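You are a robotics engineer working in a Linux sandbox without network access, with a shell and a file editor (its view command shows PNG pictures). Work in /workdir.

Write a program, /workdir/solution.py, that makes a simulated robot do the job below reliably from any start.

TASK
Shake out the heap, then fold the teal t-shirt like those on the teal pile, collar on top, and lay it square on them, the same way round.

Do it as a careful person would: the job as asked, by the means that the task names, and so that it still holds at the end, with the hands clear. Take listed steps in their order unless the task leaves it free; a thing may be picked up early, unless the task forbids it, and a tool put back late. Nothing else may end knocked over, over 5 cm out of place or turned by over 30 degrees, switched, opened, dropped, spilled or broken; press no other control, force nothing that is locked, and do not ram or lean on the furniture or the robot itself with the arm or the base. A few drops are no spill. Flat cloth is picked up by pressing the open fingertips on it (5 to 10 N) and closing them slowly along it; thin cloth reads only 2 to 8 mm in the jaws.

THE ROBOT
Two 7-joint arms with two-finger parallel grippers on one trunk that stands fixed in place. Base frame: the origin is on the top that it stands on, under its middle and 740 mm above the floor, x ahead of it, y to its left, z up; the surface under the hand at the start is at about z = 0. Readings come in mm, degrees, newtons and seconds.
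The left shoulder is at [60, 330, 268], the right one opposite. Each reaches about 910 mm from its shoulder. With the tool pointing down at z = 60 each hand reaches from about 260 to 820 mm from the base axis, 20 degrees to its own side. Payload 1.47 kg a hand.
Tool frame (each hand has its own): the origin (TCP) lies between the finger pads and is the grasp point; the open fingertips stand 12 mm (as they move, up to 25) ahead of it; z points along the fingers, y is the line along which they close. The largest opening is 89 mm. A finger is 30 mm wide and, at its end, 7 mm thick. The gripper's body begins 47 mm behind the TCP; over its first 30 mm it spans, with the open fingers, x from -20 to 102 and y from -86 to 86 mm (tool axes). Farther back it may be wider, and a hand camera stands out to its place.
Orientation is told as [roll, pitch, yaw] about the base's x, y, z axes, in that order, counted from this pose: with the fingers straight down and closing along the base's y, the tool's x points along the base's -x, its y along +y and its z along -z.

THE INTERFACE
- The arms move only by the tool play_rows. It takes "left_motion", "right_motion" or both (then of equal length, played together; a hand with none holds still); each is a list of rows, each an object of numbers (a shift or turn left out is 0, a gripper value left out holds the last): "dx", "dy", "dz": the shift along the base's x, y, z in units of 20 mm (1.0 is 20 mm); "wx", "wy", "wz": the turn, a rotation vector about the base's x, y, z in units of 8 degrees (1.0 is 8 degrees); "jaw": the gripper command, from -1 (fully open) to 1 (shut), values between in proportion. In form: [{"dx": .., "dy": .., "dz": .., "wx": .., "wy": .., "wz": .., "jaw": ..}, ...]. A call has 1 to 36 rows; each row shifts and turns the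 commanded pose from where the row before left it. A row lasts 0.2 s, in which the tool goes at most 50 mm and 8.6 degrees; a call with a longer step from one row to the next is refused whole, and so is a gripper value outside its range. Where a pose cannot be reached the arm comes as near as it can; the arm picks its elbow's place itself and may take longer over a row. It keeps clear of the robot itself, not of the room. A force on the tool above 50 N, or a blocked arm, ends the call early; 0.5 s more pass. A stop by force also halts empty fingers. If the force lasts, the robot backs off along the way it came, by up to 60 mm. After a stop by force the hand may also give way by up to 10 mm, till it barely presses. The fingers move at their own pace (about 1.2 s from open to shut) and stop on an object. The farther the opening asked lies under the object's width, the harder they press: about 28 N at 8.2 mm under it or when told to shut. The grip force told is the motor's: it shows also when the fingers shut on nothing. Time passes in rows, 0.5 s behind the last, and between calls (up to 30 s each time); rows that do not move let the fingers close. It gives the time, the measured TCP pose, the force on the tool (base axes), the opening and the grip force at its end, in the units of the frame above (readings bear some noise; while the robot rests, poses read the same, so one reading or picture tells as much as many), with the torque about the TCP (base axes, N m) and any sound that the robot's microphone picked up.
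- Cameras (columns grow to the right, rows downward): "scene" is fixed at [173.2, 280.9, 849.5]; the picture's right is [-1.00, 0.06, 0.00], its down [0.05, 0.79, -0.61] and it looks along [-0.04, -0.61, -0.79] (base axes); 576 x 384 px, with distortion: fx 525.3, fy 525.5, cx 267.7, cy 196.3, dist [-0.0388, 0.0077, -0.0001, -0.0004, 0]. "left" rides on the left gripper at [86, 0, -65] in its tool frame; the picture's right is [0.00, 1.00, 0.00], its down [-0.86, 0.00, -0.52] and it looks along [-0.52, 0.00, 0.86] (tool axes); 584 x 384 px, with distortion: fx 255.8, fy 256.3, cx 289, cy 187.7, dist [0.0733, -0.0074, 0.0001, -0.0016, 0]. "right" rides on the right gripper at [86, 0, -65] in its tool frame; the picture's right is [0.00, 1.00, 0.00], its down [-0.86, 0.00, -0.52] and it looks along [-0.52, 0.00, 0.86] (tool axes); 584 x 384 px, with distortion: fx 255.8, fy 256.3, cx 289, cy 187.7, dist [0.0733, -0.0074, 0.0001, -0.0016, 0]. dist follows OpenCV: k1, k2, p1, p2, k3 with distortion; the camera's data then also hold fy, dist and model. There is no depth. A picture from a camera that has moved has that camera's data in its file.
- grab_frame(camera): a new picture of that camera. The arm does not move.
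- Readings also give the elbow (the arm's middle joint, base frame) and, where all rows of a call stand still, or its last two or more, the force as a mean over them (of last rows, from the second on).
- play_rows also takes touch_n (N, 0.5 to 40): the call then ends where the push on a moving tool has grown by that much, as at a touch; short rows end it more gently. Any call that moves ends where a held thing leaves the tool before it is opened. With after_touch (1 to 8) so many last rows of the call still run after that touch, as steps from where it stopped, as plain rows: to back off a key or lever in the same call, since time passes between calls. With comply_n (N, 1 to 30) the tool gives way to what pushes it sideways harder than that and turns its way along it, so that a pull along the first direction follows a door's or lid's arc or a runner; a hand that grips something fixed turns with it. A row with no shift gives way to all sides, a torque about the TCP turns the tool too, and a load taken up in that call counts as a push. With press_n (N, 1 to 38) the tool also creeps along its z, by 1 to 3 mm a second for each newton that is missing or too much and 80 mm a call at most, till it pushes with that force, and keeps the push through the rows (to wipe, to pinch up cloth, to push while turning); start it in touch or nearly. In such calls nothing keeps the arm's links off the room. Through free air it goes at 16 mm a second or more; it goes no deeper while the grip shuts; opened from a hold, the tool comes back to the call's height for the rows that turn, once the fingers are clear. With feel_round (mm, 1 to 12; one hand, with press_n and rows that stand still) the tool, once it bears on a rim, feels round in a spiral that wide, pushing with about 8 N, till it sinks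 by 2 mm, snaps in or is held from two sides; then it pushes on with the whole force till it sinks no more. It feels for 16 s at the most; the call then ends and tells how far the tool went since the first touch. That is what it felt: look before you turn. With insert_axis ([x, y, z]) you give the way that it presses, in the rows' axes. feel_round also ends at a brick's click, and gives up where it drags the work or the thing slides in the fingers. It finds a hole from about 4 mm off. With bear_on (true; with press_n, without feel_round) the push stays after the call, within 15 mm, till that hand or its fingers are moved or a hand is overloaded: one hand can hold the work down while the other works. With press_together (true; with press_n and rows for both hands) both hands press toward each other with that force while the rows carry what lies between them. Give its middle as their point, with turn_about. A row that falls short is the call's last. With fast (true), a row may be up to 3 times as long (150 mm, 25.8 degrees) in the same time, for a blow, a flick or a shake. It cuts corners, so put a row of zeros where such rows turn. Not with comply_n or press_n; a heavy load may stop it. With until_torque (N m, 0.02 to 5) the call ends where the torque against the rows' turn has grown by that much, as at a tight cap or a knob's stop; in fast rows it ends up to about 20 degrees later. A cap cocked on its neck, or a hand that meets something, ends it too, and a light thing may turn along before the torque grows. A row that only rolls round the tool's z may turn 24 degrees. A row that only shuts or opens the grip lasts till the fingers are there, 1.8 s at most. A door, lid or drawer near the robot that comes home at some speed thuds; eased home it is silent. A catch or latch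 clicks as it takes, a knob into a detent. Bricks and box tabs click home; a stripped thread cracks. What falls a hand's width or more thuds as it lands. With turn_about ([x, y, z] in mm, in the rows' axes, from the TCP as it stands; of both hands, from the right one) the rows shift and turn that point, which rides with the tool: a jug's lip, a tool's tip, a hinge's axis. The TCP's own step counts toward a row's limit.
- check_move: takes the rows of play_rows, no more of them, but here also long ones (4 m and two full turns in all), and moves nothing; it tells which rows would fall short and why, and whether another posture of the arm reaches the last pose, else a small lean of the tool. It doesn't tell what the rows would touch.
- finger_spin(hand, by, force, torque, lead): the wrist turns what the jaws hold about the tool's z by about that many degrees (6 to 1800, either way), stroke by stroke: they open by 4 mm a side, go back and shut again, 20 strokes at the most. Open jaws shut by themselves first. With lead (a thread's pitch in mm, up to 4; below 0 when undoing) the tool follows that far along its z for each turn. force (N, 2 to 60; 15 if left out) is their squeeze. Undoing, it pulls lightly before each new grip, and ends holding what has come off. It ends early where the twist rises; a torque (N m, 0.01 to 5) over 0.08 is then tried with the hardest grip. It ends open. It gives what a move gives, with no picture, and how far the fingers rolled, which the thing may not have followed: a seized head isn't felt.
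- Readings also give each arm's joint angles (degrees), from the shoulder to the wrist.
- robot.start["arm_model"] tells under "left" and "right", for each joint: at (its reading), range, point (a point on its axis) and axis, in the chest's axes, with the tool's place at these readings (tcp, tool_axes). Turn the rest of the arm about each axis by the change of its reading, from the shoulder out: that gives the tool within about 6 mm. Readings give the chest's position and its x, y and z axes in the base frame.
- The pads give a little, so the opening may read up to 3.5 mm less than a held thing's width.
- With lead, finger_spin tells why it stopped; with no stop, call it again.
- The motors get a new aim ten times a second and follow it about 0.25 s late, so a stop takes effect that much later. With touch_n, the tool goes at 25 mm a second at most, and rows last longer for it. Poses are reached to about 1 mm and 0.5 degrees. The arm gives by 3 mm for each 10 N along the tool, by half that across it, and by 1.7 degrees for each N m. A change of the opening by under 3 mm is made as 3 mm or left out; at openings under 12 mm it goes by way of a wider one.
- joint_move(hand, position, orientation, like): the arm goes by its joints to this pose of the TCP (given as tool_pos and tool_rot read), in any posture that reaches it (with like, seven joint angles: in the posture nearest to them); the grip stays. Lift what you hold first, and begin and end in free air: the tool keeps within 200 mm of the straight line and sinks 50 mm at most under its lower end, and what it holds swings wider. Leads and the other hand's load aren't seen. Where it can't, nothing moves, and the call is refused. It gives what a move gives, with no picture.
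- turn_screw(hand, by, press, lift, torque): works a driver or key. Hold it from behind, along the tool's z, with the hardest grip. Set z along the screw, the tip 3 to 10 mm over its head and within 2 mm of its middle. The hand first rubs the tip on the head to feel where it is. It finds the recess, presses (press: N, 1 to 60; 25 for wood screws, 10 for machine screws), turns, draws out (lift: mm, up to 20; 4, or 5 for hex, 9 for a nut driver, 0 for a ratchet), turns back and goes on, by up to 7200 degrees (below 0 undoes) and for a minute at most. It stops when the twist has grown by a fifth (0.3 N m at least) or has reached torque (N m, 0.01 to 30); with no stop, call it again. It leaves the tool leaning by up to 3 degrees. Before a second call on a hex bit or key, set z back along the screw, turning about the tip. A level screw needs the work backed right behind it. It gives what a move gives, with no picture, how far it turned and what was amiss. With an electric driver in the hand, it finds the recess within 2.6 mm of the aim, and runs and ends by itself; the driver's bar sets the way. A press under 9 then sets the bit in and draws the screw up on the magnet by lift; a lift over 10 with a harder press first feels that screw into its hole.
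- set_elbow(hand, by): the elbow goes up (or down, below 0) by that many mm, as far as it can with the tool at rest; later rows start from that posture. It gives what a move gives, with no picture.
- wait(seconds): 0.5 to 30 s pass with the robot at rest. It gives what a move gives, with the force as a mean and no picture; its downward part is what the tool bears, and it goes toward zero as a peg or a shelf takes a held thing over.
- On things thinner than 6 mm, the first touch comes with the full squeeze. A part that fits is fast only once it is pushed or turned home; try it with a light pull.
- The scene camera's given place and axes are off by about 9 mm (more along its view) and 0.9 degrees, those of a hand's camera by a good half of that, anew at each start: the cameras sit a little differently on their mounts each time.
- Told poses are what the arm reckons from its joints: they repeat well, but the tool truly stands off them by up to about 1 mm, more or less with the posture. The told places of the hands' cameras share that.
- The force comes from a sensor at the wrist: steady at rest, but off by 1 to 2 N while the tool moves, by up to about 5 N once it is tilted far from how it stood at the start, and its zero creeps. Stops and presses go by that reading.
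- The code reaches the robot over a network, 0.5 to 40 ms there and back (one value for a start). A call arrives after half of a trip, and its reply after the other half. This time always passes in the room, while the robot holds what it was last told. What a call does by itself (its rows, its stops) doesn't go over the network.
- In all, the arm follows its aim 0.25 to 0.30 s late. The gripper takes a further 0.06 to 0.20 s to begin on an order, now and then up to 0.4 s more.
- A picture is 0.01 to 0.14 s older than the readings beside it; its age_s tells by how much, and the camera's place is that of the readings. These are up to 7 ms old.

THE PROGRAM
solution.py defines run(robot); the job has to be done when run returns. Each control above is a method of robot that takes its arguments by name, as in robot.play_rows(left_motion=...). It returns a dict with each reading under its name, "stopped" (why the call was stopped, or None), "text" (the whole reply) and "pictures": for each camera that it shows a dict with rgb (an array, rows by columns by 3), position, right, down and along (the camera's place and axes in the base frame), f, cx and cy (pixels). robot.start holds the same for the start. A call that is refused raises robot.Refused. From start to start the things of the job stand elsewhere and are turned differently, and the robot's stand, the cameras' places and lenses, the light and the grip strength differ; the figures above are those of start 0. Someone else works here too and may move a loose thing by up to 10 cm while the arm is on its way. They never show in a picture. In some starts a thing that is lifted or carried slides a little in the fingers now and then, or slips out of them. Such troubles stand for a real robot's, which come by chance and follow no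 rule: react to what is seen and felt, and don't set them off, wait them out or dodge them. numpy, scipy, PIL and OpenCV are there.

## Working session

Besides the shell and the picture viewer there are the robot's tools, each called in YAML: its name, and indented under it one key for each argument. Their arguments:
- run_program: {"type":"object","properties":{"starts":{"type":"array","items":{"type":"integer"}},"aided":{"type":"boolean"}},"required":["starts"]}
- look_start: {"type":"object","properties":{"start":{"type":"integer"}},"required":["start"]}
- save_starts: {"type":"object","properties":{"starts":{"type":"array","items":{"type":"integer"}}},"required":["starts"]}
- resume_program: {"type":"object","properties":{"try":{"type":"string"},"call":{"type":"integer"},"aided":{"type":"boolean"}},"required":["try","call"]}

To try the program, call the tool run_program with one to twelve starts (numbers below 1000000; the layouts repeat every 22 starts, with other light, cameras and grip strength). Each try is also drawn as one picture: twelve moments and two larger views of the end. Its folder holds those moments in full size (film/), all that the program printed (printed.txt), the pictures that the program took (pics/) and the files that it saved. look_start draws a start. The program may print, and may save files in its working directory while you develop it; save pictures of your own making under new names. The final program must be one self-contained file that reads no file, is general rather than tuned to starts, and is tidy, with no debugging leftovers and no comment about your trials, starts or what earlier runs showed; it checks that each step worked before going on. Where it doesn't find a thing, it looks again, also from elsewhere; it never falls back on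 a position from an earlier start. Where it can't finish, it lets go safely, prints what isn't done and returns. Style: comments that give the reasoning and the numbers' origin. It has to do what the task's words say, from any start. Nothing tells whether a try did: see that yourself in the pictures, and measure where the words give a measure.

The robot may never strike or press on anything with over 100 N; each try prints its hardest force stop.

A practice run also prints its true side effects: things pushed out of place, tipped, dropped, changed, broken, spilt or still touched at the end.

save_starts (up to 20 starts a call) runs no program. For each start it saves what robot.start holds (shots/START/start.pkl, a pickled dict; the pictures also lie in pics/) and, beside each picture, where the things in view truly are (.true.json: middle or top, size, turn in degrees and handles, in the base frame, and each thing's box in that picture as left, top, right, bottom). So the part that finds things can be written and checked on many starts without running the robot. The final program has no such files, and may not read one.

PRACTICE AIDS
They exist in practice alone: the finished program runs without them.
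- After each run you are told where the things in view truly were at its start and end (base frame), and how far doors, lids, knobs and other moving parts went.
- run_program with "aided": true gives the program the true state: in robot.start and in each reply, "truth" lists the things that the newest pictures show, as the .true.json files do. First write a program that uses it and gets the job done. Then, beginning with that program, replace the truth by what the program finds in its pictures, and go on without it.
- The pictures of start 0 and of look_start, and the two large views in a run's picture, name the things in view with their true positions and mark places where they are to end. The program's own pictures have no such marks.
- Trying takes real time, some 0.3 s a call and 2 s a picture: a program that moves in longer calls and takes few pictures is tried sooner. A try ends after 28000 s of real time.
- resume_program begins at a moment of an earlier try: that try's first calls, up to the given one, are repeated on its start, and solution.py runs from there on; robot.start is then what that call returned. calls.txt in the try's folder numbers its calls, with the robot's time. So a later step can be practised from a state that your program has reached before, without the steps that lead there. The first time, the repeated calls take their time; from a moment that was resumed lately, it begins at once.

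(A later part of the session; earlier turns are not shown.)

```bash
cd /workdir; cat fin/p2.py
```

```text
# ---------------------------------------------------------------------------------------------------- the open shirt

# Half of the flat shirt, measured on pictures of it: u across from the middle, v down from the neck's two points.
NECK, SHOULDER, CUFF_TOP, CUFF_LOW, ARMPIT, HEM = np.array(
    [[57, 0], [150, 46], [264, 113], [214, 211], [173, 198], [173, 468.0]])
MIDDLE = np.array([0.0, 215.0])  # folds are measured from this point
PRINT = np.array([0.0, 185.0])  # between the two gears
GEAR_V = 162.0  # the yellow gear


def both_sides(half):
    half = np.array(half)
    return np.vstack([[0, 14], half, half[::-1] * [-1, 1]])  # the collar's back dips by 14 mm


SHIRT = both_sides([NECK, SHOULDER, CUFF_TOP, CUFF_LOW, ARMPIT, HEM])
BODY = both_sides([NECK, SHOULDER, ARMPIT, HEM])
EDGE = along(SHIRT, 6)

Corner = collections.namedtuple("Corner", "tip outward sharpness")
Spot = collections.namedtuple("Spot", "xy outward down sure")


class Sight:
    """What a map shows of the shirt; known is where nothing hides or confuses the outline."""

    def __init__(self, plan, mask, known):
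        self.plan, self.mask, self.known = plan, mask, known
        self.field, self.sure = inside_by(mask), inside_by(known)
        self.area = mask.sum() * CELL ** 2
        inner = ndi.binary_erosion(mask, iterations=3)
        light = plan[..., 0] > 1.8 * np.median(plan[mask, 0])  # both gears have far more red in them than the cloth
        self.gear, self.print_ = places(inner & yellow(plan)), places(inner & light & ~teal(plan))
        self.printed = len(self.print_) * CELL ** 2  # the whole print has about 5500 square mm

    def drawn_in(self, xy):
        """The nearest place where a finger, 30 mm wide, stands wholly on the cloth."""
        deep = places(self.field >= 17)
        return xy if read(self.field, xy)[0] >= 17 or not len(deep) else deep[norm(deep - xy).argmin()]

    def peak(self, guess, direction):
        """The point near a guess where the outline peaks in a direction and falls off to both sides, or None."""
        ring = outline(self.mask)
        near = ring[norm(ring - guess) < 45]
        if not len(near):
            return None
        tip = near[(near @ direction).argmax()]
        flanks = ring[np.abs(norm(ring - tip) - 26) < 4]
        return tip if np.all((tip - flanks) @ direction > 3) and read(self.sure, tip)[0] > 10 else None

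    def corners(self):
        """The outline's corners. Cloth fills half of a disc on a straight edge (sharpness 0) and a quarter of one at
        a right angle (sharpness 1)."""
        ring, cloth, mask = outline(self.mask), places(self.mask), self.mask.astype(np.float32)
        filled = np.mean([read(cv2.filter2D(mask, -1, ball(r) / ball(r).sum()), ring) for r in (11, 22)], axis=0)
        sharp = 4 * (0.53 - filled)
        peaks = (sharp == ndi.maximum_filter1d(sharp, 25, mode="wrap")) & (sharp > 0.2) & (read(self.sure, ring) > 10)
        return [Corner(tip, unit(tip - cloth[norm(cloth - tip) < 40].mean(0)), s)
                for tip, s in zip(ring[peaks], sharp[peaks])]


class Lie:
    """How the shirt lies after it has hung from two hands: flat but for one straight fold, where they held it.

    turn and offset place the fold on the shirt; x, y and facing place it on the table.
    """

    def __init__(self, turn, offset, x=0.0, y=0.0, facing=0.0):
        self.numbers = np.array([turn, offset, x, y, facing], float)
        self.turn, self.offset, self.origin, self.frame = rotation(turn), offset, np.array([x, y]), rotation(facing)
        self.match = 0.0  # with a sight: the area that the two share over the area that they cover

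    def beyond(self, uv):
        """Shirt points in the fold's axes: how far from it (below 0 on the flap), how far along it."""
        return (np.atleast_2d(uv) - MIDDLE) @ self.turn.T + [self.offset, 0]

    def on_table(self, in_fold_axes):
        return in_fold_axes @ self.frame.T + self.origin

    def place(self, uv):
        q = self.beyond(uv)
        return self.on_table(np.c_[np.abs(q[:, 0]), q[:, 1]])

    def direction(self, uv, step):
        """On the table, the direction of a step from a shirt point."""
        return unit(self.place(uv + unit(step))[0] - self.place(uv)[0])

    def covered(self, uv):
        """How deep each point lies within the part on the fold's other side."""
        twins = (self.beyond(uv) * [-1, 1] - [self.offset, 0]) @ self.turn + MIDDLE
        return np.array([cv2.pointPolygonTest(SHIRT.astype(np.float32), (u, v), True) for u, v in twins.tolist()])

    def fold_ends(self):
        """The fold's two ends as shirt points, the left one first."""
        q = self.beyond(EDGE)
        on = np.abs(q[:, 0]) < max(q[:, 0].min(), 0) + 14
        return EDGE[on][[q[on, 1].argmax(), q[on, 1].argmin()]]

    def mask(self):
        q = self.beyond(SHIRT)
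        past_fold = (np.dstack([MAP_X, MAP_Y]) - self.origin) @ self.frame[:, 0] > 0
        return past_fold & (drawn(cells(self.on_table(q))) | drawn(cells(self.on_table(q * [-1, 1]))))

    def refined(self, sight):
        """The lie near this one whose bare edges and fold best follow the outline."""
        lie = self
        for scale in (12, 5):  # misses of more than so many mm count little: a sleeve may lie anyhow
            bare = EDGE[(lie.covered(EDGE) < 0) & (read(sight.sure, lie.place(EDGE)) > 6)]
            fold = np.c_[np.zeros(30), np.linspace(*lie.beyond(lie.fold_ends())[:, 1], 30)]
            fold = fold[read(sight.sure, lie.on_table(fold)) > 6]
            start = lie.numbers

            def miss(numbers):
                moved = Lie(*numbers)
                points = np.vstack([moved.place(bare), moved.on_table(fold)])
                return np.r_[read(sight.field, points), [0.2, 0.1, 0.1, 0.1, 1.0] * (numbers - start)]

            lie = Lie(*least_squares(miss, start, loss="cauchy", f_scale=scale, x_scale=[1, 4, 4, 4, 1], max_nfev=30).x)
        model = lie.mask()
        lie.match = (model & sight.mask & sight.known).sum() / max(1, ((model | sight.mask) & sight.known).sum())
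        return lie

    def spot(self, sight, uv):
        """Where a shirt point lies, or None unless it lies clear of the flap and in plain view.

        Cloth gives, so the edge within 110 mm of the point is fitted once more by itself. The spot is sure if two
        thirds of that edge then lie within 6 mm of the outline.
        """
        centre, near = self.place(uv)[0], EDGE[norm(EDGE - uv) < 110]
        points = self.place(near)
        points = points[(self.covered(near) < 0) & (read(sight.sure, points) > 4)] - centre
        if self.covered(uv)[0] > -22 or read(sight.sure, centre)[0] < 15 or len(points) < 0.3 * len(near):
            return None

        def miss(move):
            return read(sight.field, points @ rotation(move[2]).T + centre + move[:2])

        move = np.zeros(3)
        for scale in (10, 3):
            move = least_squares(lambda m: np.r_[miss(m), [0.1, 0.1, 0.25] * m], move, loss="cauchy", f_scale=scale).x
        agree = np.sum(np.abs(miss(move)) < 6) / max(len(points), 0.6 * len(near))
        sure = agree > 0.65 and norm(move[:2]) < 50 and abs(move[2]) < 25
        move = move if sure else np.zeros(3)
        xy = sight.drawn_in(centre + move[:2])
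        outward, down = (rotation(move[2]) @ self.direction(uv, step) for step in ([np.sign(uv[0]), 0], [0, 1]))
        return Spot(xy, outward, down, sure) if norm(xy - centre) < 70 else None


def fold_through(left, right):
    """The turn and offset of the lie whose fold runs through the shirt points that the two hands held."""
    turn = 90 - heading(left - right)
    offset = ((MIDDLE - left) @ rotation(turn).T)[0]
    return (turn, offset) if offset >= 0 else (-turn, -offset)


class Matcher:
    """Finds the lie by comparing a sight with coarse pictures of all lies, 5 degrees and 10 mm apart."""

    STEP, DEEP, WIDE = 8.0, 68, 84  # mm a cell, and cells from and along the fold: room for the shirt's diagonal

    def __init__(self):
        lies, surplus, due = [], [], []
        for turn, offset in itertools.product(range(0, 360, 5), range(0, 290, 10)):
            lie = Lie(turn, offset)
            ends = lie.beyond(lie.fold_ends())
            if np.ptp(ends[:, 1]) > 180 and ends[:, 0].min() < 14:  # a fold that two hands can have held
                mid = ends[:, 1].mean()
                whole, body = (self.raster(lie.beyond(part) - [0, mid]) for part in (SHIRT, BODY))
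                lies.append((turn, offset, mid, np.ptp(ends[:, 1])))
                due.append(0.5 * (whole + body))  # a missing sleeve costs half, as it may lie turned in
                surplus.append(1 - whole - due[-1])
        self.lies, self.surplus, self.due = np.array(lies), np.array(surplus, np.float32), np.array(due, np.float32)

    def raster(self, q):
        """A polygon in the fold's axes, folded over and drawn at twice the fineness for soft edges."""
        fine = drawn(q / (self.STEP / 2) + [2 * self.DEEP - 0.5, self.WIDE - 0.5], (4 * self.DEEP, 2 * self.WIDE))
        fine = fine[2 * self.DEEP:] | fine[:2 * self.DEEP][::-1]
        return fine.reshape(self.DEEP, 2, self.WIDE, 2).mean((1, 3), dtype=np.float32).ravel()

    def fit(self, sight, left, right, expected=None):
        """The lie that best explains a sight, with its fold within about 60 mm of the line between two points."""
        origin, facing = (left + right) / 2, heading(left - right) - 90
        a, b = np.meshgrid(np.arange(-7, self.DEEP + 7) + 0.5, np.arange(-8, self.WIDE + 8) - self.WIDE / 2 + 0.5,
                           indexing="ij")
        grid = self.STEP * np.c_[a.ravel(), b.ravel()] @ rotation(facing).T + origin
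        seen, known = (read(ndi.uniform_filter(m.astype(np.float32), 4), grid).reshape(a.shape).astype(np.float32)
                       for m in (sight.mask & sight.known, sight.known))
        shifts = np.array(list(itertools.product(range(15), range(17))))
        seen_at, known_at = (np.array([m[i:i + self.DEEP, j:j + self.WIDE].ravel() for i, j in shifts])
                             for m in (seen, known))
        shifts = self.STEP * (shifts - [7, 8])
        # The cost counts the cells that differ. The fold should be some 45 mm longer than the hands were apart.
        cost = self.surplus @ seen_at.T + self.due @ known_at.T + (seen.sum() - seen_at.sum(1))
        cost += (norm(shifts) / 10) ** 2 + ((self.lies[:, 3:] - norm(left - right) - 45) / 15) ** 2
        if expected:
            cost += (wrap(self.lies[:, :1] - expected[0]) / 2) ** 2 + ((self.lies[:, 1:2] - expected[1]) / 6) ** 2
        found = []
        for _ in range(1 if expected else 3):
            k, s = np.unravel_index(cost.argmin(), cost.shape)
            turn, offset, mid, _ = self.lies[k]
            x, y = origin + rotation(facing) @ (shifts[s] - [0, mid])
            found.append(Lie(turn, offset, x, y, facing).refined(sight))
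            cost[np.abs(wrap(self.lies[:, 0] - turn)) <= 20] = np.inf
        return max(found, key=lambda lie: lie.match)


# ----------------------------------------------------------------------------------------------------- folded shirts

# The pile as pictures show it: its top shirt's length and width, that shirt's yellow gear from its middle (toward the
# collar, to the left), and its height. With the lower shirt, which lies a little askew, it takes up 20 mm more.
PILE_SIZE, PILE_GEAR, PILE_TOP = np.array([222.0, 197.0]), np.array([-45.0, 19.0]), 41.0
PILE_HALF = np.array([122.0, 107.0])

# The strip is as long as the shirt, and its width lies between the pile's top and its whole breadth.
STRIP = np.array([469.0, 205.0])
STRIP_GEAR, STACK_GEAR = np.array([87.0, -2.0]), np.array([-39.0, -2.0])  # before and after the half fold


class Block:
    """A folded shirt's rectangle: its middle, the heading toward its collar, and its length and width."""

    def __init__(self, middle, toward_collar, size=PILE_SIZE):
        self.middle, self.heading, self.size = np.array(middle, float), toward_collar, np.array(size, float)
        self.frame = rotation(toward_collar)

    def numbers(self):
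        return np.r_[self.middle, self.heading]

    def point(self, ahead, aside):
        return self.middle + self.frame @ [ahead, aside]

    def local(self, xy):
        return (xy - self.middle) @ self.frame

    def outside(self, xy):
        """How far points lie outside the rectangle, below 0 within it."""
        return (np.abs(self.local(xy)) - self.size / 2).max(-1)

    def corners(self, margin=0.0):
        return np.array([[1, 1], [1, -1], [-1, -1], [-1, 1]]) * (self.size / 2 + margin) @ self.frame.T + self.middle

    def mask(self, margin):
        return drawn(cells(self.corners(margin)))

    def moved(self, shift, turn=0.0):
        return Block(self.middle + shift, self.heading + turn, self.size)

    def fitted(self, field):
        """The rectangle of this size whose edges best follow an outline."""
        def miss(n):
            return read(field, along(self.moved(n[:2], n[2]).corners()))

        n = least_squares(miss, np.zeros(3), loss="cauchy", f_scale=4, x_scale=[1, 1, 0.5]).x
        return self.moved(n[:2], n[2])


class Folded(Block):
    """The smallest rectangle round a mask's bulk (all but 1.5 % on each side), heading about that way."""

    def __init__(self, mask, gear, about):
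        cloth = places(mask)
        angles = about + np.arange(-45, 45, 0.5)
        boxes = [np.percentile(cloth[::5] @ rotation(angle), [1.5, 98.5], axis=0) for angle in angles]
        angle = angles[np.argmin([(high - low).prod() for low, high in boxes])]
        low, high = np.percentile(cloth @ rotation(angle), [1.5, 98.5], axis=0)
        super().__init__(rotation(angle) @ (low + high) / 2, angle, (high - low) / 0.97)
        self.filled = len(cloth) * CELL ** 2 / self.size.prod()
        self.sticks_out = self.outside(outline(mask)).max()
        self.gear = self.local(gear.mean(0)) if len(gear) > 400 else np.full(2, np.inf)  # half of it has to show


class Strip(Folded):
    """The shirt with both sides folded under, and its worst fault as a part of what is allowed.

    The limits leave room within the job's 25 mm for the half fold's own error. The neck's points always stand some
    10 mm out of the rectangle. A turned-up hem shows as sharp shadows in the last 85 mm.
    """

    def __init__(self, sight):
        super().__init__(sight.mask, sight.gear, 90)
        body = self.moved(self.frame @ [125, 0]).mask(40)
        self.curl = creases(sight.plan, sight.mask & ~body) / 0.04
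        self.fault = np.abs(np.r_[(self.size - STRIP) / (14, 15), (self.gear - STRIP_GEAR) / 28, self.sticks_out / 17,
                                  (1 - self.filled) / 0.026, creases(sight.plan, sight.mask & body) / 0.029,
                                  self.curl]).max()


class Stack(Folded):
    """The outline that the folded shirt and the pile under it share."""

    def __init__(self, plan, mask, pile):
        super().__init__(mask, places(yellow(plan) & mask), pile.heading)
        self.overhang = pile.outside(outline(mask)).max()
        self.creases = creases(plan, self.mask(-17))

    def square(self):
        """Whether the print lies on top and in its place, and the outline is still about the pile's."""
        return (np.all(np.abs(self.gear - STACK_GEAR) < [22, 32]) and self.sticks_out < 18
                and np.all(self.size < PILE_SIZE + [28, 30]))


# A push on the pile: the face (in degrees from the collar's), its length, and its bend as a part of the tightest.
PUSHES = np.array(list(itertools.product((0, 90, 180, 270), (30, 55, 85, 120), (-1, -0.5, 0, 0.5, 1))))
PUSH_ASIDE, PUSH_RADIUS = 62.0, 175.0  # pushed that far off a face's middle, the pile slides on such a circle


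def pushed(piles, pushes, part):
    """Piles (x, y, heading) after that part of their pushes, where the TCP then is, and the pushed face's heading."""
    face, length, bend = pushes.T
    turn = np.degrees(part * length * bend / PUSH_RADIUS)
    normal = piles[:, 2] + face + turn
    middle = piles[:, :2] - (part * length * way(normal - turn / 2)).T
    stand_off = np.where(face % 180, PILE_HALF[1], PILE_HALF[0]) + 20  # the leaning fingers' tips lead the TCP
    tcp = middle + (stand_off * way(normal) + PUSH_ASIDE * bend * way(normal + 90)).T
    return np.c_[middle, piles[:, 2] + turn], tcp, normal


def extent(headings):
    """How far piles with these headings reach from their middles along x and y."""
    cos, sin = np.abs(way(headings))
    return PILE_HALF @ [cos, sin], PILE_HALF @ [sin, cos]


def first_pushes(pile, home, foot, far):
    """The pushes that begin the best series of up to six toward home, best first; none if nothing is to be gained.

    A beam search with all costs in mm: 7 for a push, what is left of the way, and every mm of lacking room.
    """
    # The table surely reaches as far as the pile lay, and to x = 20 and y = -600; beyond lie its edge and the wall.
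    rear, wall = np.minimum(home[:2] - extent(home[2]) - 30, [20, -600])

    def miss(piles):
        # The job allows 50 mm and 30 degrees, so a degree weighs 1.6 mm. Under 18 mm little is left to gain.
        return np.hypot(18, np.hypot(norm(piles[:, :2] - home[:2]), 1.6 * (piles[:, 2] - home[2])))

    def cramped(piles, tcp, normal):
        to_foot, (half_x, half_y) = foot - piles[:, :2], extent(piles[:, 2])
        column = np.abs([(to_foot * way(piles[:, 2] + turn).T).sum(1) for turn in (0, 90)]).T
        wrist = tcp + 75 * way(normal).T
        wound = wrap(normal - heading((tcp - foot).T) + 180)
        return np.max([np.zeros(len(piles)),
                       75 - norm(np.maximum(column - PILE_HALF, 0)),  # the radius of the column's base
                       piles[:, 0] + half_x - far, rear - piles[:, 0] + half_x, wall - piles[:, 1] + half_y,
                       tcp[:, 0] + 60 - far, wall + 60 - wrist[:, 1],  # the hand's own thickness
                       210 - norm(wrist - foot), 190 - norm(tcp - foot),  # as near as the arm can fold
                       np.abs(wound) - 160], axis=0)

    piles, costs, firsts, best = pile[None], np.zeros(1), None, np.full(len(PUSHES), np.inf)
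    for _ in range(6):
        old, push = np.divmod(np.arange(len(piles) * len(PUSHES)), len(PUSHES))
        steps = [pushed(piles[old], PUSHES[push], part) for part in (0, 1)]
        piles, costs = steps[-1][0], costs[old] + 7 + sum(cramped(*step) for step in steps)
        firsts = push if firsts is None else firsts[old]
        np.minimum.at(best, firsts, costs + miss(piles))
        # Of the series that can still win, the cheapest to each box of 16 mm and 8 degrees goes on.
        order = np.argsort(costs + 0.1 * miss(piles))
        order = order[costs[order] + 7 < best.min() - 18]
        boxes = np.round(piles[order] / [16, 16, 8]) @ [1, 1e3, 1e6]
        keep = order[np.sort(np.unique(boxes, return_index=True)[1])][:4000]
        piles, costs, firsts = piles[keep], costs[keep], firsts[keep]
    return [PUSHES[i] for i in np.argsort(best) if best[i] < miss(pile[None])[0]]
```

```bash
cd /workdir; cat fin/p3.py
```

```text
# ---------------------------------------------------------------------------------------------------- the work place

SLOPE = 0.57  # the leaflets at the table's far side lean back by 30 degrees


def looking_down(p, yaw):
    """The hand's camera looks 31 degrees off the fingers, so this lean sets it straight down."""
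    return Pose(p, yaw, -31 * way(yaw))


def overhead(hand):
    """From here the hand's camera sees the whole table between the two columns."""
    return looking_down([280, 170 * SIDE[hand], 530], 90 * SIDE[hand])


def ready(hand):
    """In front of the arm's own column and out of the other camera's view of the shirt."""
    return Pose([300, 270 * SIDE[hand], 290], 90 * SIDE[hand])


def aside(hand):
    """Leaves the whole middle to the other arm."""
    return Pose([330, 400 * SIDE[hand], 400], 90 * SIDE[hand], (0, -20 * SIDE[hand]))


def approach(pose):
    return [pose.back(130), pose]


class Grip:
    """A pinch: where, along which heading the jaws shut, by how many degrees that may be off, from what opening,
    and on what height. An opening of 56 mm gathers enough to catch the shirt's front and back together."""

    def __init__(self, xy, across, play, opening=56.0, level=0.0):
        self.xy, self.across, self.play, self.opening, self.level = np.array(xy, float), across, play, opening, level


class Cell:
    """The work place, and the looks and grips that all steps use."""

    def __init__(self, robot):
        self.robot, self.arms = robot, Arms(robot)
        self.mount = {h: np.zeros(6) for h in HANDS}
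        self.far = None  # x of the leaflets' foot: the table is free up to there
        self.pile = None
        self.held = []  # the hands that hold the shirt

    def picture(self, hand):
        return self.robot.grab_frame(camera=hand)["pictures"][hand]

    def look(self, hand):
        return View(self.picture(hand), self.mount[hand])

    def survey(self):
        """Takes five pictures with each hand, turned well apart, to measure its camera's mount and the table's depth."""
        arms, points = self.arms, []
        arms.swing("right", ready("right").but(by=[0, -100, 100]))
        for hand in HANDS:
            s, pictures = SIDE[hand], [self.robot.start["pictures"][hand]]
            arms.swing(hand, looking_down([380, 160 * s, 420], 30 * s))
            pictures.append(self.picture(hand))
            for pose in (Pose([330, 20 * s, 380], 90 * s, (20, -31 * s)), overhead(hand),
                         looking_down([380, 100 * s, 420], 150 * s)):
                arms.go({hand: pose})
                pictures.append(self.picture(hand))
            self.mount[hand], shared = mount_error(pictures)
            points.append(shared)
            arms.go({hand: ready(hand).but(by=[0, 60 * s, 60])})
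        # Nearly all marks above the table's far half lie on the leaflets' print, which is 265 mm high.
        x, _, z = np.vstack(points).T
        feet = (x - SLOPE * z)[(z > 15) & (z < 270) & (x > 380)]
        if len(feet) < 30:
            raise Trouble("the table's far side isn't seen")
        self.far = np.median(feet)

    def pile_view(self, shift=(0, 0)):
        """Looks down on the pile, at first on the table's right end. The hand keeps off the column and the wall."""
        above = np.array([260.0, -520.0]) if self.pile is None else np.maximum(self.pile.middle, [200, -540])
        self.arms.travel("right", looking_down(at(above + shift + [0, 40], 380), -270))
        if self.arms.gap("right") < OPEN - 5:
            self.arms.fingers({"right": OPEN})
        return self.look("right")

    def find_pile(self):
        """Turns the pile's rectangle about each yellow gear until it fits; the gear's place tells the collar's end."""
        for shift in ((0, 0), (70, 80), (0, 120)):
            plan = self.pile_view(shift).plan(PILE_TOP - 3)  # the outline is that of the top shirt's rounded edge
            cloth = shirts(plan)
            field = inside_by(cloth)
            gears = [places(gear).mean(0) for gear in patches(yellow(plan) & cloth, 1500)]
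            guesses = [Block(gear - rotation(angle) @ PILE_GEAR, angle) for gear in gears
                       if gear[1] < -200 or (self.pile and norm(gear - self.pile.middle) < 120)
                       for angle in range(-180, 180, 3)]
            scores = [np.mean(np.exp(-(read(field, along(guess.corners())) / 14) ** 2)) for guess in guesses]
            if scores and max(scores) > 0.4:  # the column or the strip may hide half of the outline
                self.pile = guesses[np.argmax(scores)].fitted(inside_by(ndi.binary_fill_holes(cloth)))
                return
        raise Trouble("the pile isn't seen")

    def sight(self, hand, unsure=None):
        """The shirt as a hand sees it from where it is, or None."""
        view = self.look(hand)
        plan = view.plan(5.0)  # the height of the open shirt's edges
        shown = (MAP_X < self.far + 12) & ~self.pile.mask(14) & (plan.sum(2) > 0)
        found = patches(shirts(plan * shown[..., None]), 6000)
        known = shown if unsure is None else shown & ~unsure
        for centre, radius in zip(self.arms.pose[OTHER[hand]].points(BALLS[:, :3]), BALLS[:, 3]):
            if centre[2] < view.eye[2] - 100:  # what the other hand hides
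                scale = view.eye[2] / (view.eye[2] - centre[2])
                known = known & ~disc(view.eye + scale * (centre - view.eye), 1.25 * scale * radius)
        return Sight(plan, found[0], known) if found else None

    def roomy(self, pose, opening):
        """Whether the gripper's body and camera clear the table, and these and the fingertips the leaflets."""
        knuckle, finger = 44 + opening / 2, 8 + opening / 2
        body = pose.points([(x, s * y, -47) for x, y in ((-20, knuckle), (20, knuckle), (102, 30)) for s in (1, -1)])
        tips = pose.points([(x, s * finger, 22) for x in (-15, 15) for s in (1, -1)])
        x, _, z = np.vstack([body, tips]).T
        return body[:, 2].min() > 14 and (x - SLOPE * np.maximum(z, 0)).max() < self.far - 5

    def pinch_poses(self, hand, grip, yaw_wanted):
        """The tool poses for a grip with their costs, the most natural first.

        The tool leans only about the line along which the jaws shut, so that both fingertips still touch.
        """
        foot, found = self.arms.foot[hand], []
        offs = np.unique(grip.play * np.linspace(-1, 1, 5))
        for half_turns, off, tilt in itertools.product(range(-4, 5), offs, (0, 12, -12, 22, -22, 32, -32)):
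            yaw = grip.across - 90 + 180 * half_turns + off
            # The fingertips, 21 mm ahead of the TCP and 15 mm to each side, stop 10 mm above the cloth's bed.
            pose = Pose(at(grip.xy, 10 + [21, 15] @ way(abs(tilt))), yaw, tilt * way(yaw))
            wrist = norm(pose.back(269).p[:2] - foot)  # the arm folds to 185 mm and stretches to 720 at this height
            if (abs(self.arms.wound(hand, pose)) <= 158 and max(185, min(norm(grip.xy - foot) - 30, 330)) < wrist < 720
                    and self.roomy(pose, grip.opening)):
                cost = abs(yaw - yaw_wanted) / 70 + abs(off) / 20 + abs(tilt) / 14 + max(0, 225 - wrist) / 15
                found.append((cost, pose.but(by=grip.level * UP)))
        return sorted(found, key=lambda option: option[0])

    def plan_pinch(self, grips, yaws, then):
        """Poses for the grips from which the paths that then(poses) gives can be gone, or None."""
        options = [self.pinch_poses(h, grip, yaws[h])[:24] for h, grip in grips.items()]
        patience = 100  # good for five questions to the robot, or a hundred that are answered here
        for choice in sorted(itertools.product(*options), key=lambda c: sum(cost for cost, _ in c)):
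            poses = dict(self.arms.pose, **{h: pose for h, (_, pose) in zip(grips, choice)})
            if hands_apart(*poses.values()) < 15:
                continue
            verdict = self.arms.can({h: (approach(poses[h]) if h in grips else [poses[h]] * 2) + path
                                     for h, path in then(poses).items()})
            if verdict:
                return {h: poses[h] for h in grips}
            patience -= 1 if verdict is None else 20
            if patience <= 0:
                break
        return None

    def pinch(self, poses, openings, creep_rows=2):
        """Presses the open fingertips on the cloth with 5 N and shuts them along it."""
        self.arms.go({h: approach(pose) for h, pose in poses.items()}, openings)
        self.arms.play({h: [{}] * creep_rows + [{"jaw": 1}, {}] for h in poses}, press_n=5)
        self.held += list(poses)
        self.check_grips()

    def check_grips(self):
        for hand in self.held:
            if self.arms.gap(hand) < EMPTY:
                raise Trouble(f"the {hand} hand holds no cloth")

    def let_go(self, hands, opening=48.0):
        """Opens only part way, as fingers that spread wide would rake the cloth apart."""
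        self.arms.fingers({h: max(opening, self.arms.gap(h)) for h in hands})
        self.held = [h for h in self.held if h not in hands]

    def get_clear(self, hand):
        """Frees a hand that can't go straight home: by any step off the cloth that it can make, then by the joints."""
        arms = self.arms
        outward, own_side = at(unit(arms.pose[hand].p[:2] - arms.foot[hand]), 0), at([0, SIDE[hand]], 0)
        for step in (120 * UP, 90 * outward + 90 * UP, 150 * own_side + 30 * UP, 90 * outward + 30 * UP, 40 * UP):
            if arms.pose[hand].p[2] < 160 and arms.can({hand: arms.pose[hand].but(by=step)}):
                arms.move({hand: arms.pose[hand].but(by=step)})
        return arms.swing(hand, ready(hand))

    def withdraw(self, goals):
        """Takes empty hands out of the work to these poses: back along the fingers, apart, then high over the cloth."""
        arms = self.arms
        for hand, goal in goals.items():
            if arms.pose[hand].p[2] > 200 and abs(arms.pose[hand].yaw - goal.yaw) > 120:
                arms.swing(hand, goal)
        goals = {h: goal for h, goal in goals.items() if norm(arms.pose[h].p - goal.p) > 5}
        if not goals:
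            return
        apart = unit(arms.pose["left"].p - arms.pose["right"].p) * max(0, 250 - arms.span()) / 2
        for out in (90, 35):
            paths = {}
            for hand, goal in goals.items():
                here = arms.pose[hand]
                raised = here.back(out if here.p[2] < 200 else 0)
                clear = raised.but(by=SIDE[hand] * apart)
                paths[hand] = [raised, clear, clear.toward(goal, 0.5).but(z=max(220, here.p[2])), goal]
            if arms.can(paths) and arms.move(paths, dict.fromkeys(goals, OPEN)):
                break
        else:
            waiting = sorted(goals, key=lambda h: -norm(arms.pose[h].p[:2] - arms.foot[h]))
            for hand in 3 * waiting:  # one arm may be in the other's way
                if hand in waiting and self.get_clear(hand):
                    waiting.remove(hand)
            if waiting:
                raise Trouble(f"the {waiting[0]} arm can't get clear")
            arms.go(goals)
        for hand in goals:
            arms.untwist(hand)


# --------------------------------------------------------------------------------------------------------- the towel

class Towel:
    """The orange towel lies where the shirt needs room. It is parked at the table's left end for the while."""

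    def __init__(self, cell):
        self.cell, self.home = cell, None

    def find(self, y):
        """The towel's middle, looked for from above that y first, or None."""
        for above in (y, 0, 350):
            self.cell.withdraw({"left": looking_down([280, np.clip(above, 170, 400), 530], 90), "right": ready("right")})
            plan = self.cell.look("left").plan(25.0)  # half of its height
            found = patches(orange(plan) & (MAP_X > 60) & (MAP_X < self.cell.far + 15), 5000)
            if found:
                return places(found[0]).mean(0)
        return None

    def carry(self, source, goal):
        """Carries the towel without turning it; says whether the fingers had got hold of it."""
        arms, grasp = self.cell.arms, Pose(at(source, 36), 90)  # the tips stay 10 mm over the table
        arms.go({"left": [grasp.but(z=200), grasp.but(z=90), grasp]}, {"left": OPEN})
        arms.fingers({"left": 0})
        caught = arms.gap("left") > EMPTY
        if caught:
            # Lifted low it keeps its shape, and 30 mm nearer it passes the leaflets.
            stops = [at(source - [30, 0], 130), at(goal - [30, 0], 130), at(goal, 70), at(goal, 42)]
            arms.move({"left": [grasp.but(p=stop) for stop in stops]})
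        arms.fingers({"left": OPEN})
        return caught

    def park(self):
        parking, y = np.array([self.cell.far - 130, 460]), 0  # the shirt is handled within y = 350
        for _ in range(5):
            place = self.find(y)
            if place is None or place[1] > 400:
                return
            if self.carry(place, parking) and self.home is None:
                self.home = place
            y = parking[1]
        raise Trouble("the towel is still in the way")

    def put_back(self):
        if self.home is None:
            return
        y = 460
        for _ in range(5):
            place = self.find(y)
            if place is None:
                raise Trouble("the towel isn't seen")
            if norm(place - self.home) < 28:  # of the 50 mm allowed, the rest is left for its change of shape
                return
            self.carry(place, self.home)
            y = self.home[1]
        raise Trouble("the towel isn't back in its place")
```

```bash
cd /workdir; sed -n 1,340p fin/p4.py
```

```text
# ------------------------------------------------------------------------------------- shaking out and the side folds

HANG_Z = 535.0  # the shirt's length and a little air
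STRIP_Y = 100.0  # the strip lies so far to the left that the pile has room at its hem
HEM_SPAN = 330.0  # hands that come taut nearer than this hold the hem or the shoulders, not a side or the sleeves
MOST_GUESSES, MOST_FLIPS = 4, 9  # so many holds of each kind without progress, and the shirt is shaken out anew

# Shirt points to pinch, about 20 mm within the edge. The line through the fold's holds lies half the strip's width
# from the middle.
HEM_HOLD, SHOULDER_HOLD = np.array([150.0, HEM[1] - 20]), np.array([125.0, 52.0])
FOLD_HOLDS = np.array([[103.0, 39.0], [99.0, HEM[1] - 20]])

# The right hand keeps its corner of the hem through two hangs, in which the shirt turns half round under it. So it
# starts wound back by as much; else the twist would turn the hem up.
HEM_WIND = -170.0

# The last lay: its fold's two ends on the table, where pleats confuse the outline, the fold that is expected from the
# points held, and how far apart the hands were.
Laid = collections.namedtuple("Laid", "ends pleats expected span")


def corner_grip(corner):
    return Grip(corner.tip - 15 * corner.outward, heading(corner.outward) + 90, 40, 50)


def ranked(corners, reach):
    """The corners that reach farthest first; a right angle counts for 70 mm, as it is likely a cuff or the hem."""
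    return sorted(corners, key=lambda corner: -reach(corner.tip) - 70 * min(corner.sharpness, 1.2))


class Shirt:
    """Brings the shirt from a heap to a strip, one hold a round."""

    def __init__(self, cell):
        self.cell, self.arms, self.matcher = cell, cell.arms, Matcher()
        self.laid, self.sides_folded = None, False
        self.face_up = False  # each lay turns the shirt over
        self.guesses = self.flips = 0

    def look(self):
        """Looks from above with a free hand, and with the other one too if the first sees no shirt."""
        cell = self.cell
        for hand in HANDS:
            if hand not in cell.held:
                goals = {h: ready(h) for h in HANDS if h not in cell.held}
                goals[hand] = overhead(hand).but(by=[0, STRIP_Y if self.sides_folded else 0, 0])
                cell.withdraw(goals)
                sight = cell.sight(hand, self.laid.pleats if self.laid else None)
                if sight:
                    return sight
        raise Trouble("the shirt isn't seen")

    def put_down(self):
        """Lowers whatever the hands hold onto the free middle of the table and lets go of it."""
        cell, arms, low = self.cell, self.arms, {}
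        for hand in cell.held:
            x, y, z = arms.pose[hand].p
            if z > 140 and arms.gap(hand) > EMPTY:
                low[hand] = Pose([np.clip(x, 240, cell.far - 130), np.clip(y, -200, 260), 70], arms.pose[hand].yaw)
        if low and not (arms.can(low) and arms.move(low)):
            keeper = min(low)
            cell.let_go([OTHER[keeper]])
            arms.swing(keeper, Pose([270, 150 * SIDE[keeper], 220], 90 * SIDE[keeper]))
        self.laid = None
        cell.let_go(HANDS)
        cell.withdraw({h: ready(h) for h in HANDS})

    # Hanging and laying.

    def shake(self):
        self.arms.play({h: [{"dz": -4}, {"dz": 4}] * 3 + [{}] for h in self.cell.held}, fast=True)
        self.cell.check_grips()

    def one_handed(self, hand, y, z, lean):
        """A pose on the line along which one hand draws the shirt out; y counts toward its own side."""
        s = SIDE[hand]
        return Pose([min(300, self.cell.far - 170), y * s, z], 90 * s, (0, -lean * s))

    def lift_path(self, hand, pose):
        return [pose.back(60), self.one_handed(hand, 0.5 * pose.p[1] * SIDE[hand], 330, 10)]

    def shake_out(self, hand):
        """Shakes the shirt by one hand and draws it out along the table, which puts a true corner at its far end."""
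        arms = self.arms
        self.laid, self.face_up, self.guesses, self.flips = None, False, 0, 0
        # From a corner the shirt hangs 620 mm long. The arm gets that high only with the fingers well leant.
        arms.go({hand: self.lift_path(hand, arms.pose[hand]) + [self.one_handed(hand, -60, 660, 50)]})
        self.shake()
        arms.go({hand: [self.one_handed(hand, *mark) for mark in ((-200, 600, 50), (60, 440, 35), (310, 150, 15))]})
        self.cell.check_grips()

    def centre_y(self):
        """Midway between the columns, or a little to the left to keep the shirt's half length off the pile."""
        return float(np.clip(self.cell.pile.corners()[:, 1].max() + 250, 0, 25))

    def hang_paths(self, poses):
        """From the pinches up to the far side, the hands coming abreast on the way.

        The pinches use up some 20 mm of cloth. Nearer than 245 mm the hands' cameras would touch.
        """
        a, b = (poses[h].p[:2] for h in HANDS)
        span = max(norm(a - b) - 20, 245)
        lean = (max(0, self.cell.far - 490) / 4, 0)  # upright, the arms reach no farther at this height
        paths = {h: [poses[h].back(70)] for h in HANDS}
        for s, z in ((0.25, 210), (0.65, 360), (1, HANG_Z)):
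            middle = (1 - s) * (a + b) / 2 + s * np.array([self.cell.far - 45, self.centre_y()])
            half = ((1 - s) * norm(a - b) + s * span) / 2 * way(90 + (1 - s) * wrap(heading(a - b) - 90))
            for h in HANDS:
                pose = poses[h].toward(Pose(poses[h].p, 90 * SIDE[h], lean), s)
                paths[h].append(pose.but(p=at(middle + SIDE[h] * half, z)))
        return paths

    def hang(self):
        """Lifts the shirt by both hands, draws it taut by feel and shakes it."""
        arms = self.arms
        arms.go(self.hang_paths(arms.pose))
        self.cell.check_grips()
        apart = (610 - arms.span()) / 2  # no two points of the shirt lie farther apart
        slack = arms.move({h: arms.pose[h].but(by=[0, SIDE[h] * apart, 0]) for h in HANDS}, step=5, touch_n=1.5)
        self.cell.check_grips()
        if slack:
            raise Trouble("the shirt doesn't come taut")
        # A stop comes 0.25 s late at 25 mm a second; each hand gives that back.
        arms.go({h: arms.pose[h].but(by=[0, -SIDE[h] * 7, 0]) for h in HANDS})
        self.shake()

    def abreast(self, x, z, lean_x=0.0, widest=400.0, centre=None):
        """Both hands on a line across the table, as far apart as they are but at most widest from y = 0.

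        Within 250 mm of its column a hand leans its wrist away from it, as far as the other hand leaves room.
        """
        poses, span, centre = {}, self.arms.span(), self.centre_y() if centre is None else centre
        for h in HANDS:
            xy = np.array([x, np.clip(centre + SIDE[h] * span / 2, -widest, widest)])
            inward = self.arms.foot[h] - xy
            lean = np.clip((250 - norm(inward)) / 4.5, 0, np.clip((span - 250) / 4.5, 0, 25))
            poses[h] = Pose(at(xy, z), 90 * SIDE[h], lean * unit(inward) + [lean_x, 0])
        return poses

    def lay(self, points=None):
        """Lays the hanging shirt down toward the robot; points are the shirt points that the hands should hold.

        The hands sink as fast as they come nearer, so that the cloth isn't dragged. What the table has no room for
        goes into pleats at the near end.
        """
        arms, span, start = self.arms, self.arms.span(), self.cell.far - 5
        expected, depth = None, 450 if span < HEM_SPAN else 350  # about the shirt's length, or its width
        if points is not None and -85 < span - norm(points[0] - points[1]) < 45:
            expected = fold_through(*points)
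            whole, body = (Lie(*expected).beyond(part)[:, 0].max() for part in (SHIRT, BODY))
            depth = np.clip(start - 95, min(body + 30, whole), whole)  # rather a bent sleeve than pleats
        for nearest in (90, 105, 130, 170, 220):  # as near to the trunk as the arms get
            end = max(nearest, start - depth - 5)
            pleats = max(0, depth + 5 - (start - end))
            marks = [self.abreast(start, depth + 25), self.abreast(end + 120, pleats + 160, widest=245),
                     self.abreast(end, pleats + 48, widest=200), self.abreast(end, 42, widest=200)]
            paths = {h: [mark[h] for mark in marks] for h in HANDS}
            if arms.can({h: path + [path[-1].back(35)] for h, path in paths.items()}):
                break
        else:
            raise Trouble("there's no room to lay the shirt down")
        arms.go(paths, step=36)
        self.cell.check_grips()
        ends = [np.array([end - pleats - 12, self.centre_y() + SIDE[h] * span / 2]) for h in HANDS]
        self.laid = Laid(ends, MAP_X < end + 35 if pleats > 30 else None, expected, span)
        self.face_up = not self.face_up

    def lay_by_side(self, points):
        """Lays the shirt down collar to the left. If the hands' distance belies the points, the hem stays held."""
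        self.lay(points)
        self.flips += 1
        self.cell.let_go(HANDS if self.laid.expected else ["left"])

    def lay_and_keep(self, hand):
        """Lays the shirt down and keeps hold with one hand; at the hem that has to be the right one."""
        self.lay()
        self.cell.let_go(["left" if self.laid.span < HEM_SPAN else OTHER[hand]])

    def fold_sides(self, strip_x):
        """Lays the shirt, which hangs by the line of one side's fold, down as a strip about that x.

        The held side hangs behind already. The other side is laid toward the robot till just the strip's width still
        hangs, and that is laid back over it. The two holds lie 4 mm apart across the shirt, and so do their widths.
        """
        end, paths = strip_x + STRIP[1] / 2 - 7, {}
        for hand, wide in zip(HANDS, STRIP[1] + np.array([-5, 3])):
            marks = ((end - 18, 450), (end - 18, 385), (end - wide, wide + 31), (end - wide + 50, wide - 24),
                     (end - 23, 62, -20), (end, 38, -25))
            paths[hand] = [self.abreast(*mark, centre=STRIP_Y)[hand] for mark in marks]
        self.arms.go(paths, step=26)
        self.cell.check_grips()
        self.cell.let_go(HANDS, 30)
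        self.laid, self.sides_folded, self.guesses, self.flips = None, True, 0, 0

    # Choosing the next hold. Each take_ method says whether it found one that the arms can reach.

    def take_pair(self, grips, hands=None, wind=0.0):
        """Pinches with the free hand, or with both, and hangs the shirt up; gives the hand of each grip, or None."""
        cell = self.cell
        orders = [hands] if hands else [[OTHER[cell.held[0]]]] if len(grips) == 1 else [HANDS, HANDS[::-1]]
        for order in orders:
            given = dict(zip(order, grips))
            left, right = (given[h].xy if h in given else self.arms.pose[h].p[:2] for h in HANDS)
            turn = wrap(heading(left - right) - 90)
            if abs(turn) > 105 or norm(left - right) < 215:  # the arms would cross, or the hands touch
                continue
            if len(given) == 2 and cell.held:
                keeper = cell.held[0]
                cell.let_go([keeper])
                cell.withdraw({keeper: ready(keeper)})
            poses = cell.plan_pinch(given, {"left": 90 + turn, "right": -90 + turn + wind}, self.hang_paths)
            if poses:
                cell.pinch(poses, {h: grip.opening for h, grip in given.items()})
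                self.hang()
                return order
        return None

    def take_one_corner(self, corners):
        """Shakes the shirt out by the first of these corners that a hand can reach."""
        cell = self.cell
        for corner in corners[:6]:
            for hand in HANDS if corner.tip[1] > -220 else HANDS[::-1]:
                grip = corner_grip(corner)
                cell.withdraw({OTHER[hand]: aside(OTHER[hand])})
                poses = cell.plan_pinch({hand: grip}, {hand: 90 * SIDE[hand]},
                                        lambda p: {hand: self.lift_path(hand, p[hand])})
                if poses:
                    cell.pinch(poses, {hand: grip.opening})
                    self.shake_out(hand)
                    return
        raise Trouble("no corner of the shirt is in reach")

    def take_corners(self, sight):
        """Takes the shirt by corners of its outline, whichever part of it they may be.

        What hung lowest now lies farthest, and that is always a cuff or a corner of the hem.
        """
        cell, arms, corners, was_laid = self.cell, self.arms, sight.corners(), self.laid is not None
        self.guesses += 1
        # The body alone covers 150000 square mm; under 66000 it is rolled up or twisted.
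        hopeful = self.guesses <= MOST_GUESSES and not (was_laid and sight.area < 66000)
        if cell.held and hopeful:
            keeper, fresh = cell.held[0], OTHER[cell.held[0]]
            kept = arms.pose[keeper].p[:2]
            for corner in ranked(corners, lambda xy: xy[0] if was_laid else norm(xy - kept))[:2]:
                if self.take_pair([corner_grip(corner)]):
                    single = arms.gap(fresh) < max(5.2, arms.gap(keeper) - 1)  # a thicker pinch holds several parts
                    self.lay_and_keep(fresh if was_laid or single else keeper)
                    return
        if cell.held:
            self.put_down()
        farthest = ranked(corners, lambda xy: xy[0])
        partners = [corner for corner in farthest[1:] if hopeful and corner.sharpness > 0.55
                    and norm(corner.tip - farthest[0].tip) > (260 if was_laid else 380)]
        for partner in partners[:2]:
            hands = self.take_pair([corner_grip(farthest[0]), corner_grip(partner)])
            if hands:
                self.lay_and_keep(hands[0])
                return
        middle = places(sight.mask).mean(0)
        self.take_one_corner(farthest if was_laid else ranked(corners, lambda xy: norm(xy - middle)))

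    def take_hem(self, sight, lie):
        """Takes a shirt that was laid down by its sleeves by both corners of its hem."""
        spots = [lie.spot(sight, HEM_HOLD * [side, 1]) for side in (1, -1)]
        if not (all(spots) and any(spot.sure for spot in spots) and all(spot.down[0] > 0.8 for spot in spots)):
            return False
        # Close to the leaflets the knuckles have room only if the jaws shut along the hem.
        for grips in ([Grip(spot.xy, heading(spot.down), 40) for spot in spots],
                      [Grip(spot.xy - 6 * spot.down, heading(spot.outward), 40, 46) for spot in spots]):
            if self.take_pair(grips, wind=HEM_WIND):
                self.flips = 0
                self.lay_and_keep("right")
                return True
        return False

    def take_shoulder(self, sight):
        """With the shirt laid down by its hem and the right corner still held, takes the shoulder of that side."""
        cloth = places(sight.mask)
        yoke = cloth[cloth[:, 0] > cloth[:, 0].max() - 120]
        y = (yoke[:, 1].mean() + self.arms.pose["right"].p[1]) / 2 - 30  # between the neck and the sleeve
        column = cloth[np.abs(cloth[:, 1] - y) < 6, 0]
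        if not (len(column) and self.take_pair([Grip(sight.drawn_in(np.array([column.max() - 22, y])), 90, 40)])):
            return False
        self.face_up = sight.printed > 800
        self.lay_by_side([SHOULDER_HOLD, HEM_HOLD])
        return True

    def side_grips(self, sight, lie, side, with_hem=True):
        """Grips at a side's shoulder and at its hem, or None."""
        shoulder = lie.spot(sight, SHOULDER_HOLD * [side, 1])
        if not (shoulder and (shoulder.sure or self.laid.expected)):
            return None
        grips = [Grip(shoulder.xy, heading(shoulder.outward), 40)]
        if not with_hem:
            return grips
        hem = lie.spot(sight, HEM_HOLD * [side, 1])
        if hem and hem.sure:
            return grips + [Grip(hem.xy, heading(hem.outward), 40)]
        # The corner lies turned in: take that side's outermost cloth, if it is about a side's length away.
        cloth = places(sight.field > 17)
        cloth = cloth[(cloth - shoulder.xy) @ shoulder.outward > -90]
        if not len(cloth):
            return None
        xy = cloth[(cloth @ (shoulder.down + 0.4 * shoulder.outward)).argmax()]
        return grips + [Grip(xy, heading(xy - shoulder.xy) + 90, 20)] if 280 < norm(xy - shoulder.xy) < 440 else None

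    def fold_grips(self, sight, lie, side):
        """The grips on the line where a side is to be folded under, or None unless the outline bears both out.

        The upper one is measured from the neck's point, since it decides whether the collar ends up in the middle.
        """
        top, hem = (lie.spot(sight, uv) for uv in FOLD_HOLDS * [side, 1])
        if not (top and hem and hem.sure):
            return None
        from_neck = (FOLD_HOLDS[0] - NECK) @ [top.outward, top.down]
        neck = sight.peak(top.xy - from_neck, -top.down)
        if neck is None and not top.sure:
            return None
        xy = top.xy if neck is None else neck + from_neck
        if abs(norm(xy - hem.xy) - norm(FOLD_HOLDS[1] - FOLD_HOLDS[0])) > 35:
            return None
        return [Grip(p, heading(xy - hem.xy) + 90, 0) for p in (xy, hem.xy)]

    def holds_hem(self, hand, lie, side):
        """Whether this hand alone holds the shirt, by that side's corner of the hem."""
        return self.cell.held == [hand] and norm(lie.fold_ends()[HANDS.index(hand)] - HEM_HOLD * [side, 1]) < 90

    def take_side(self, sight, lie, strip_x):
        """Takes the shirt by one side: to fold the sides under if it lies smooth and face up, else to turn it over."""
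        far_side = max((1, -1), key=lambda s: lie.beyond([s * 100, 240])[0, 0])
        outward, down = (lie.direction(np.array([far_side * 150, 240]), step) for step in ([far_side, 0], [0, 1]))
        across = outward[0] > 0.75  # within 40 degrees of lying across the table
        grips = across and down[1] < 0 and self.fold_grips(sight, lie, far_side)
        if grips and self.take_pair(grips, HANDS):
            if self.face_up and lie.match > 0.935 - 0.01 * self.flips:  # a flat shirt matches to 0.95 or better
                self.fold_sides(strip_x)
            else:
                self.lay_by_side(FOLD_HOLDS)
            return True
```

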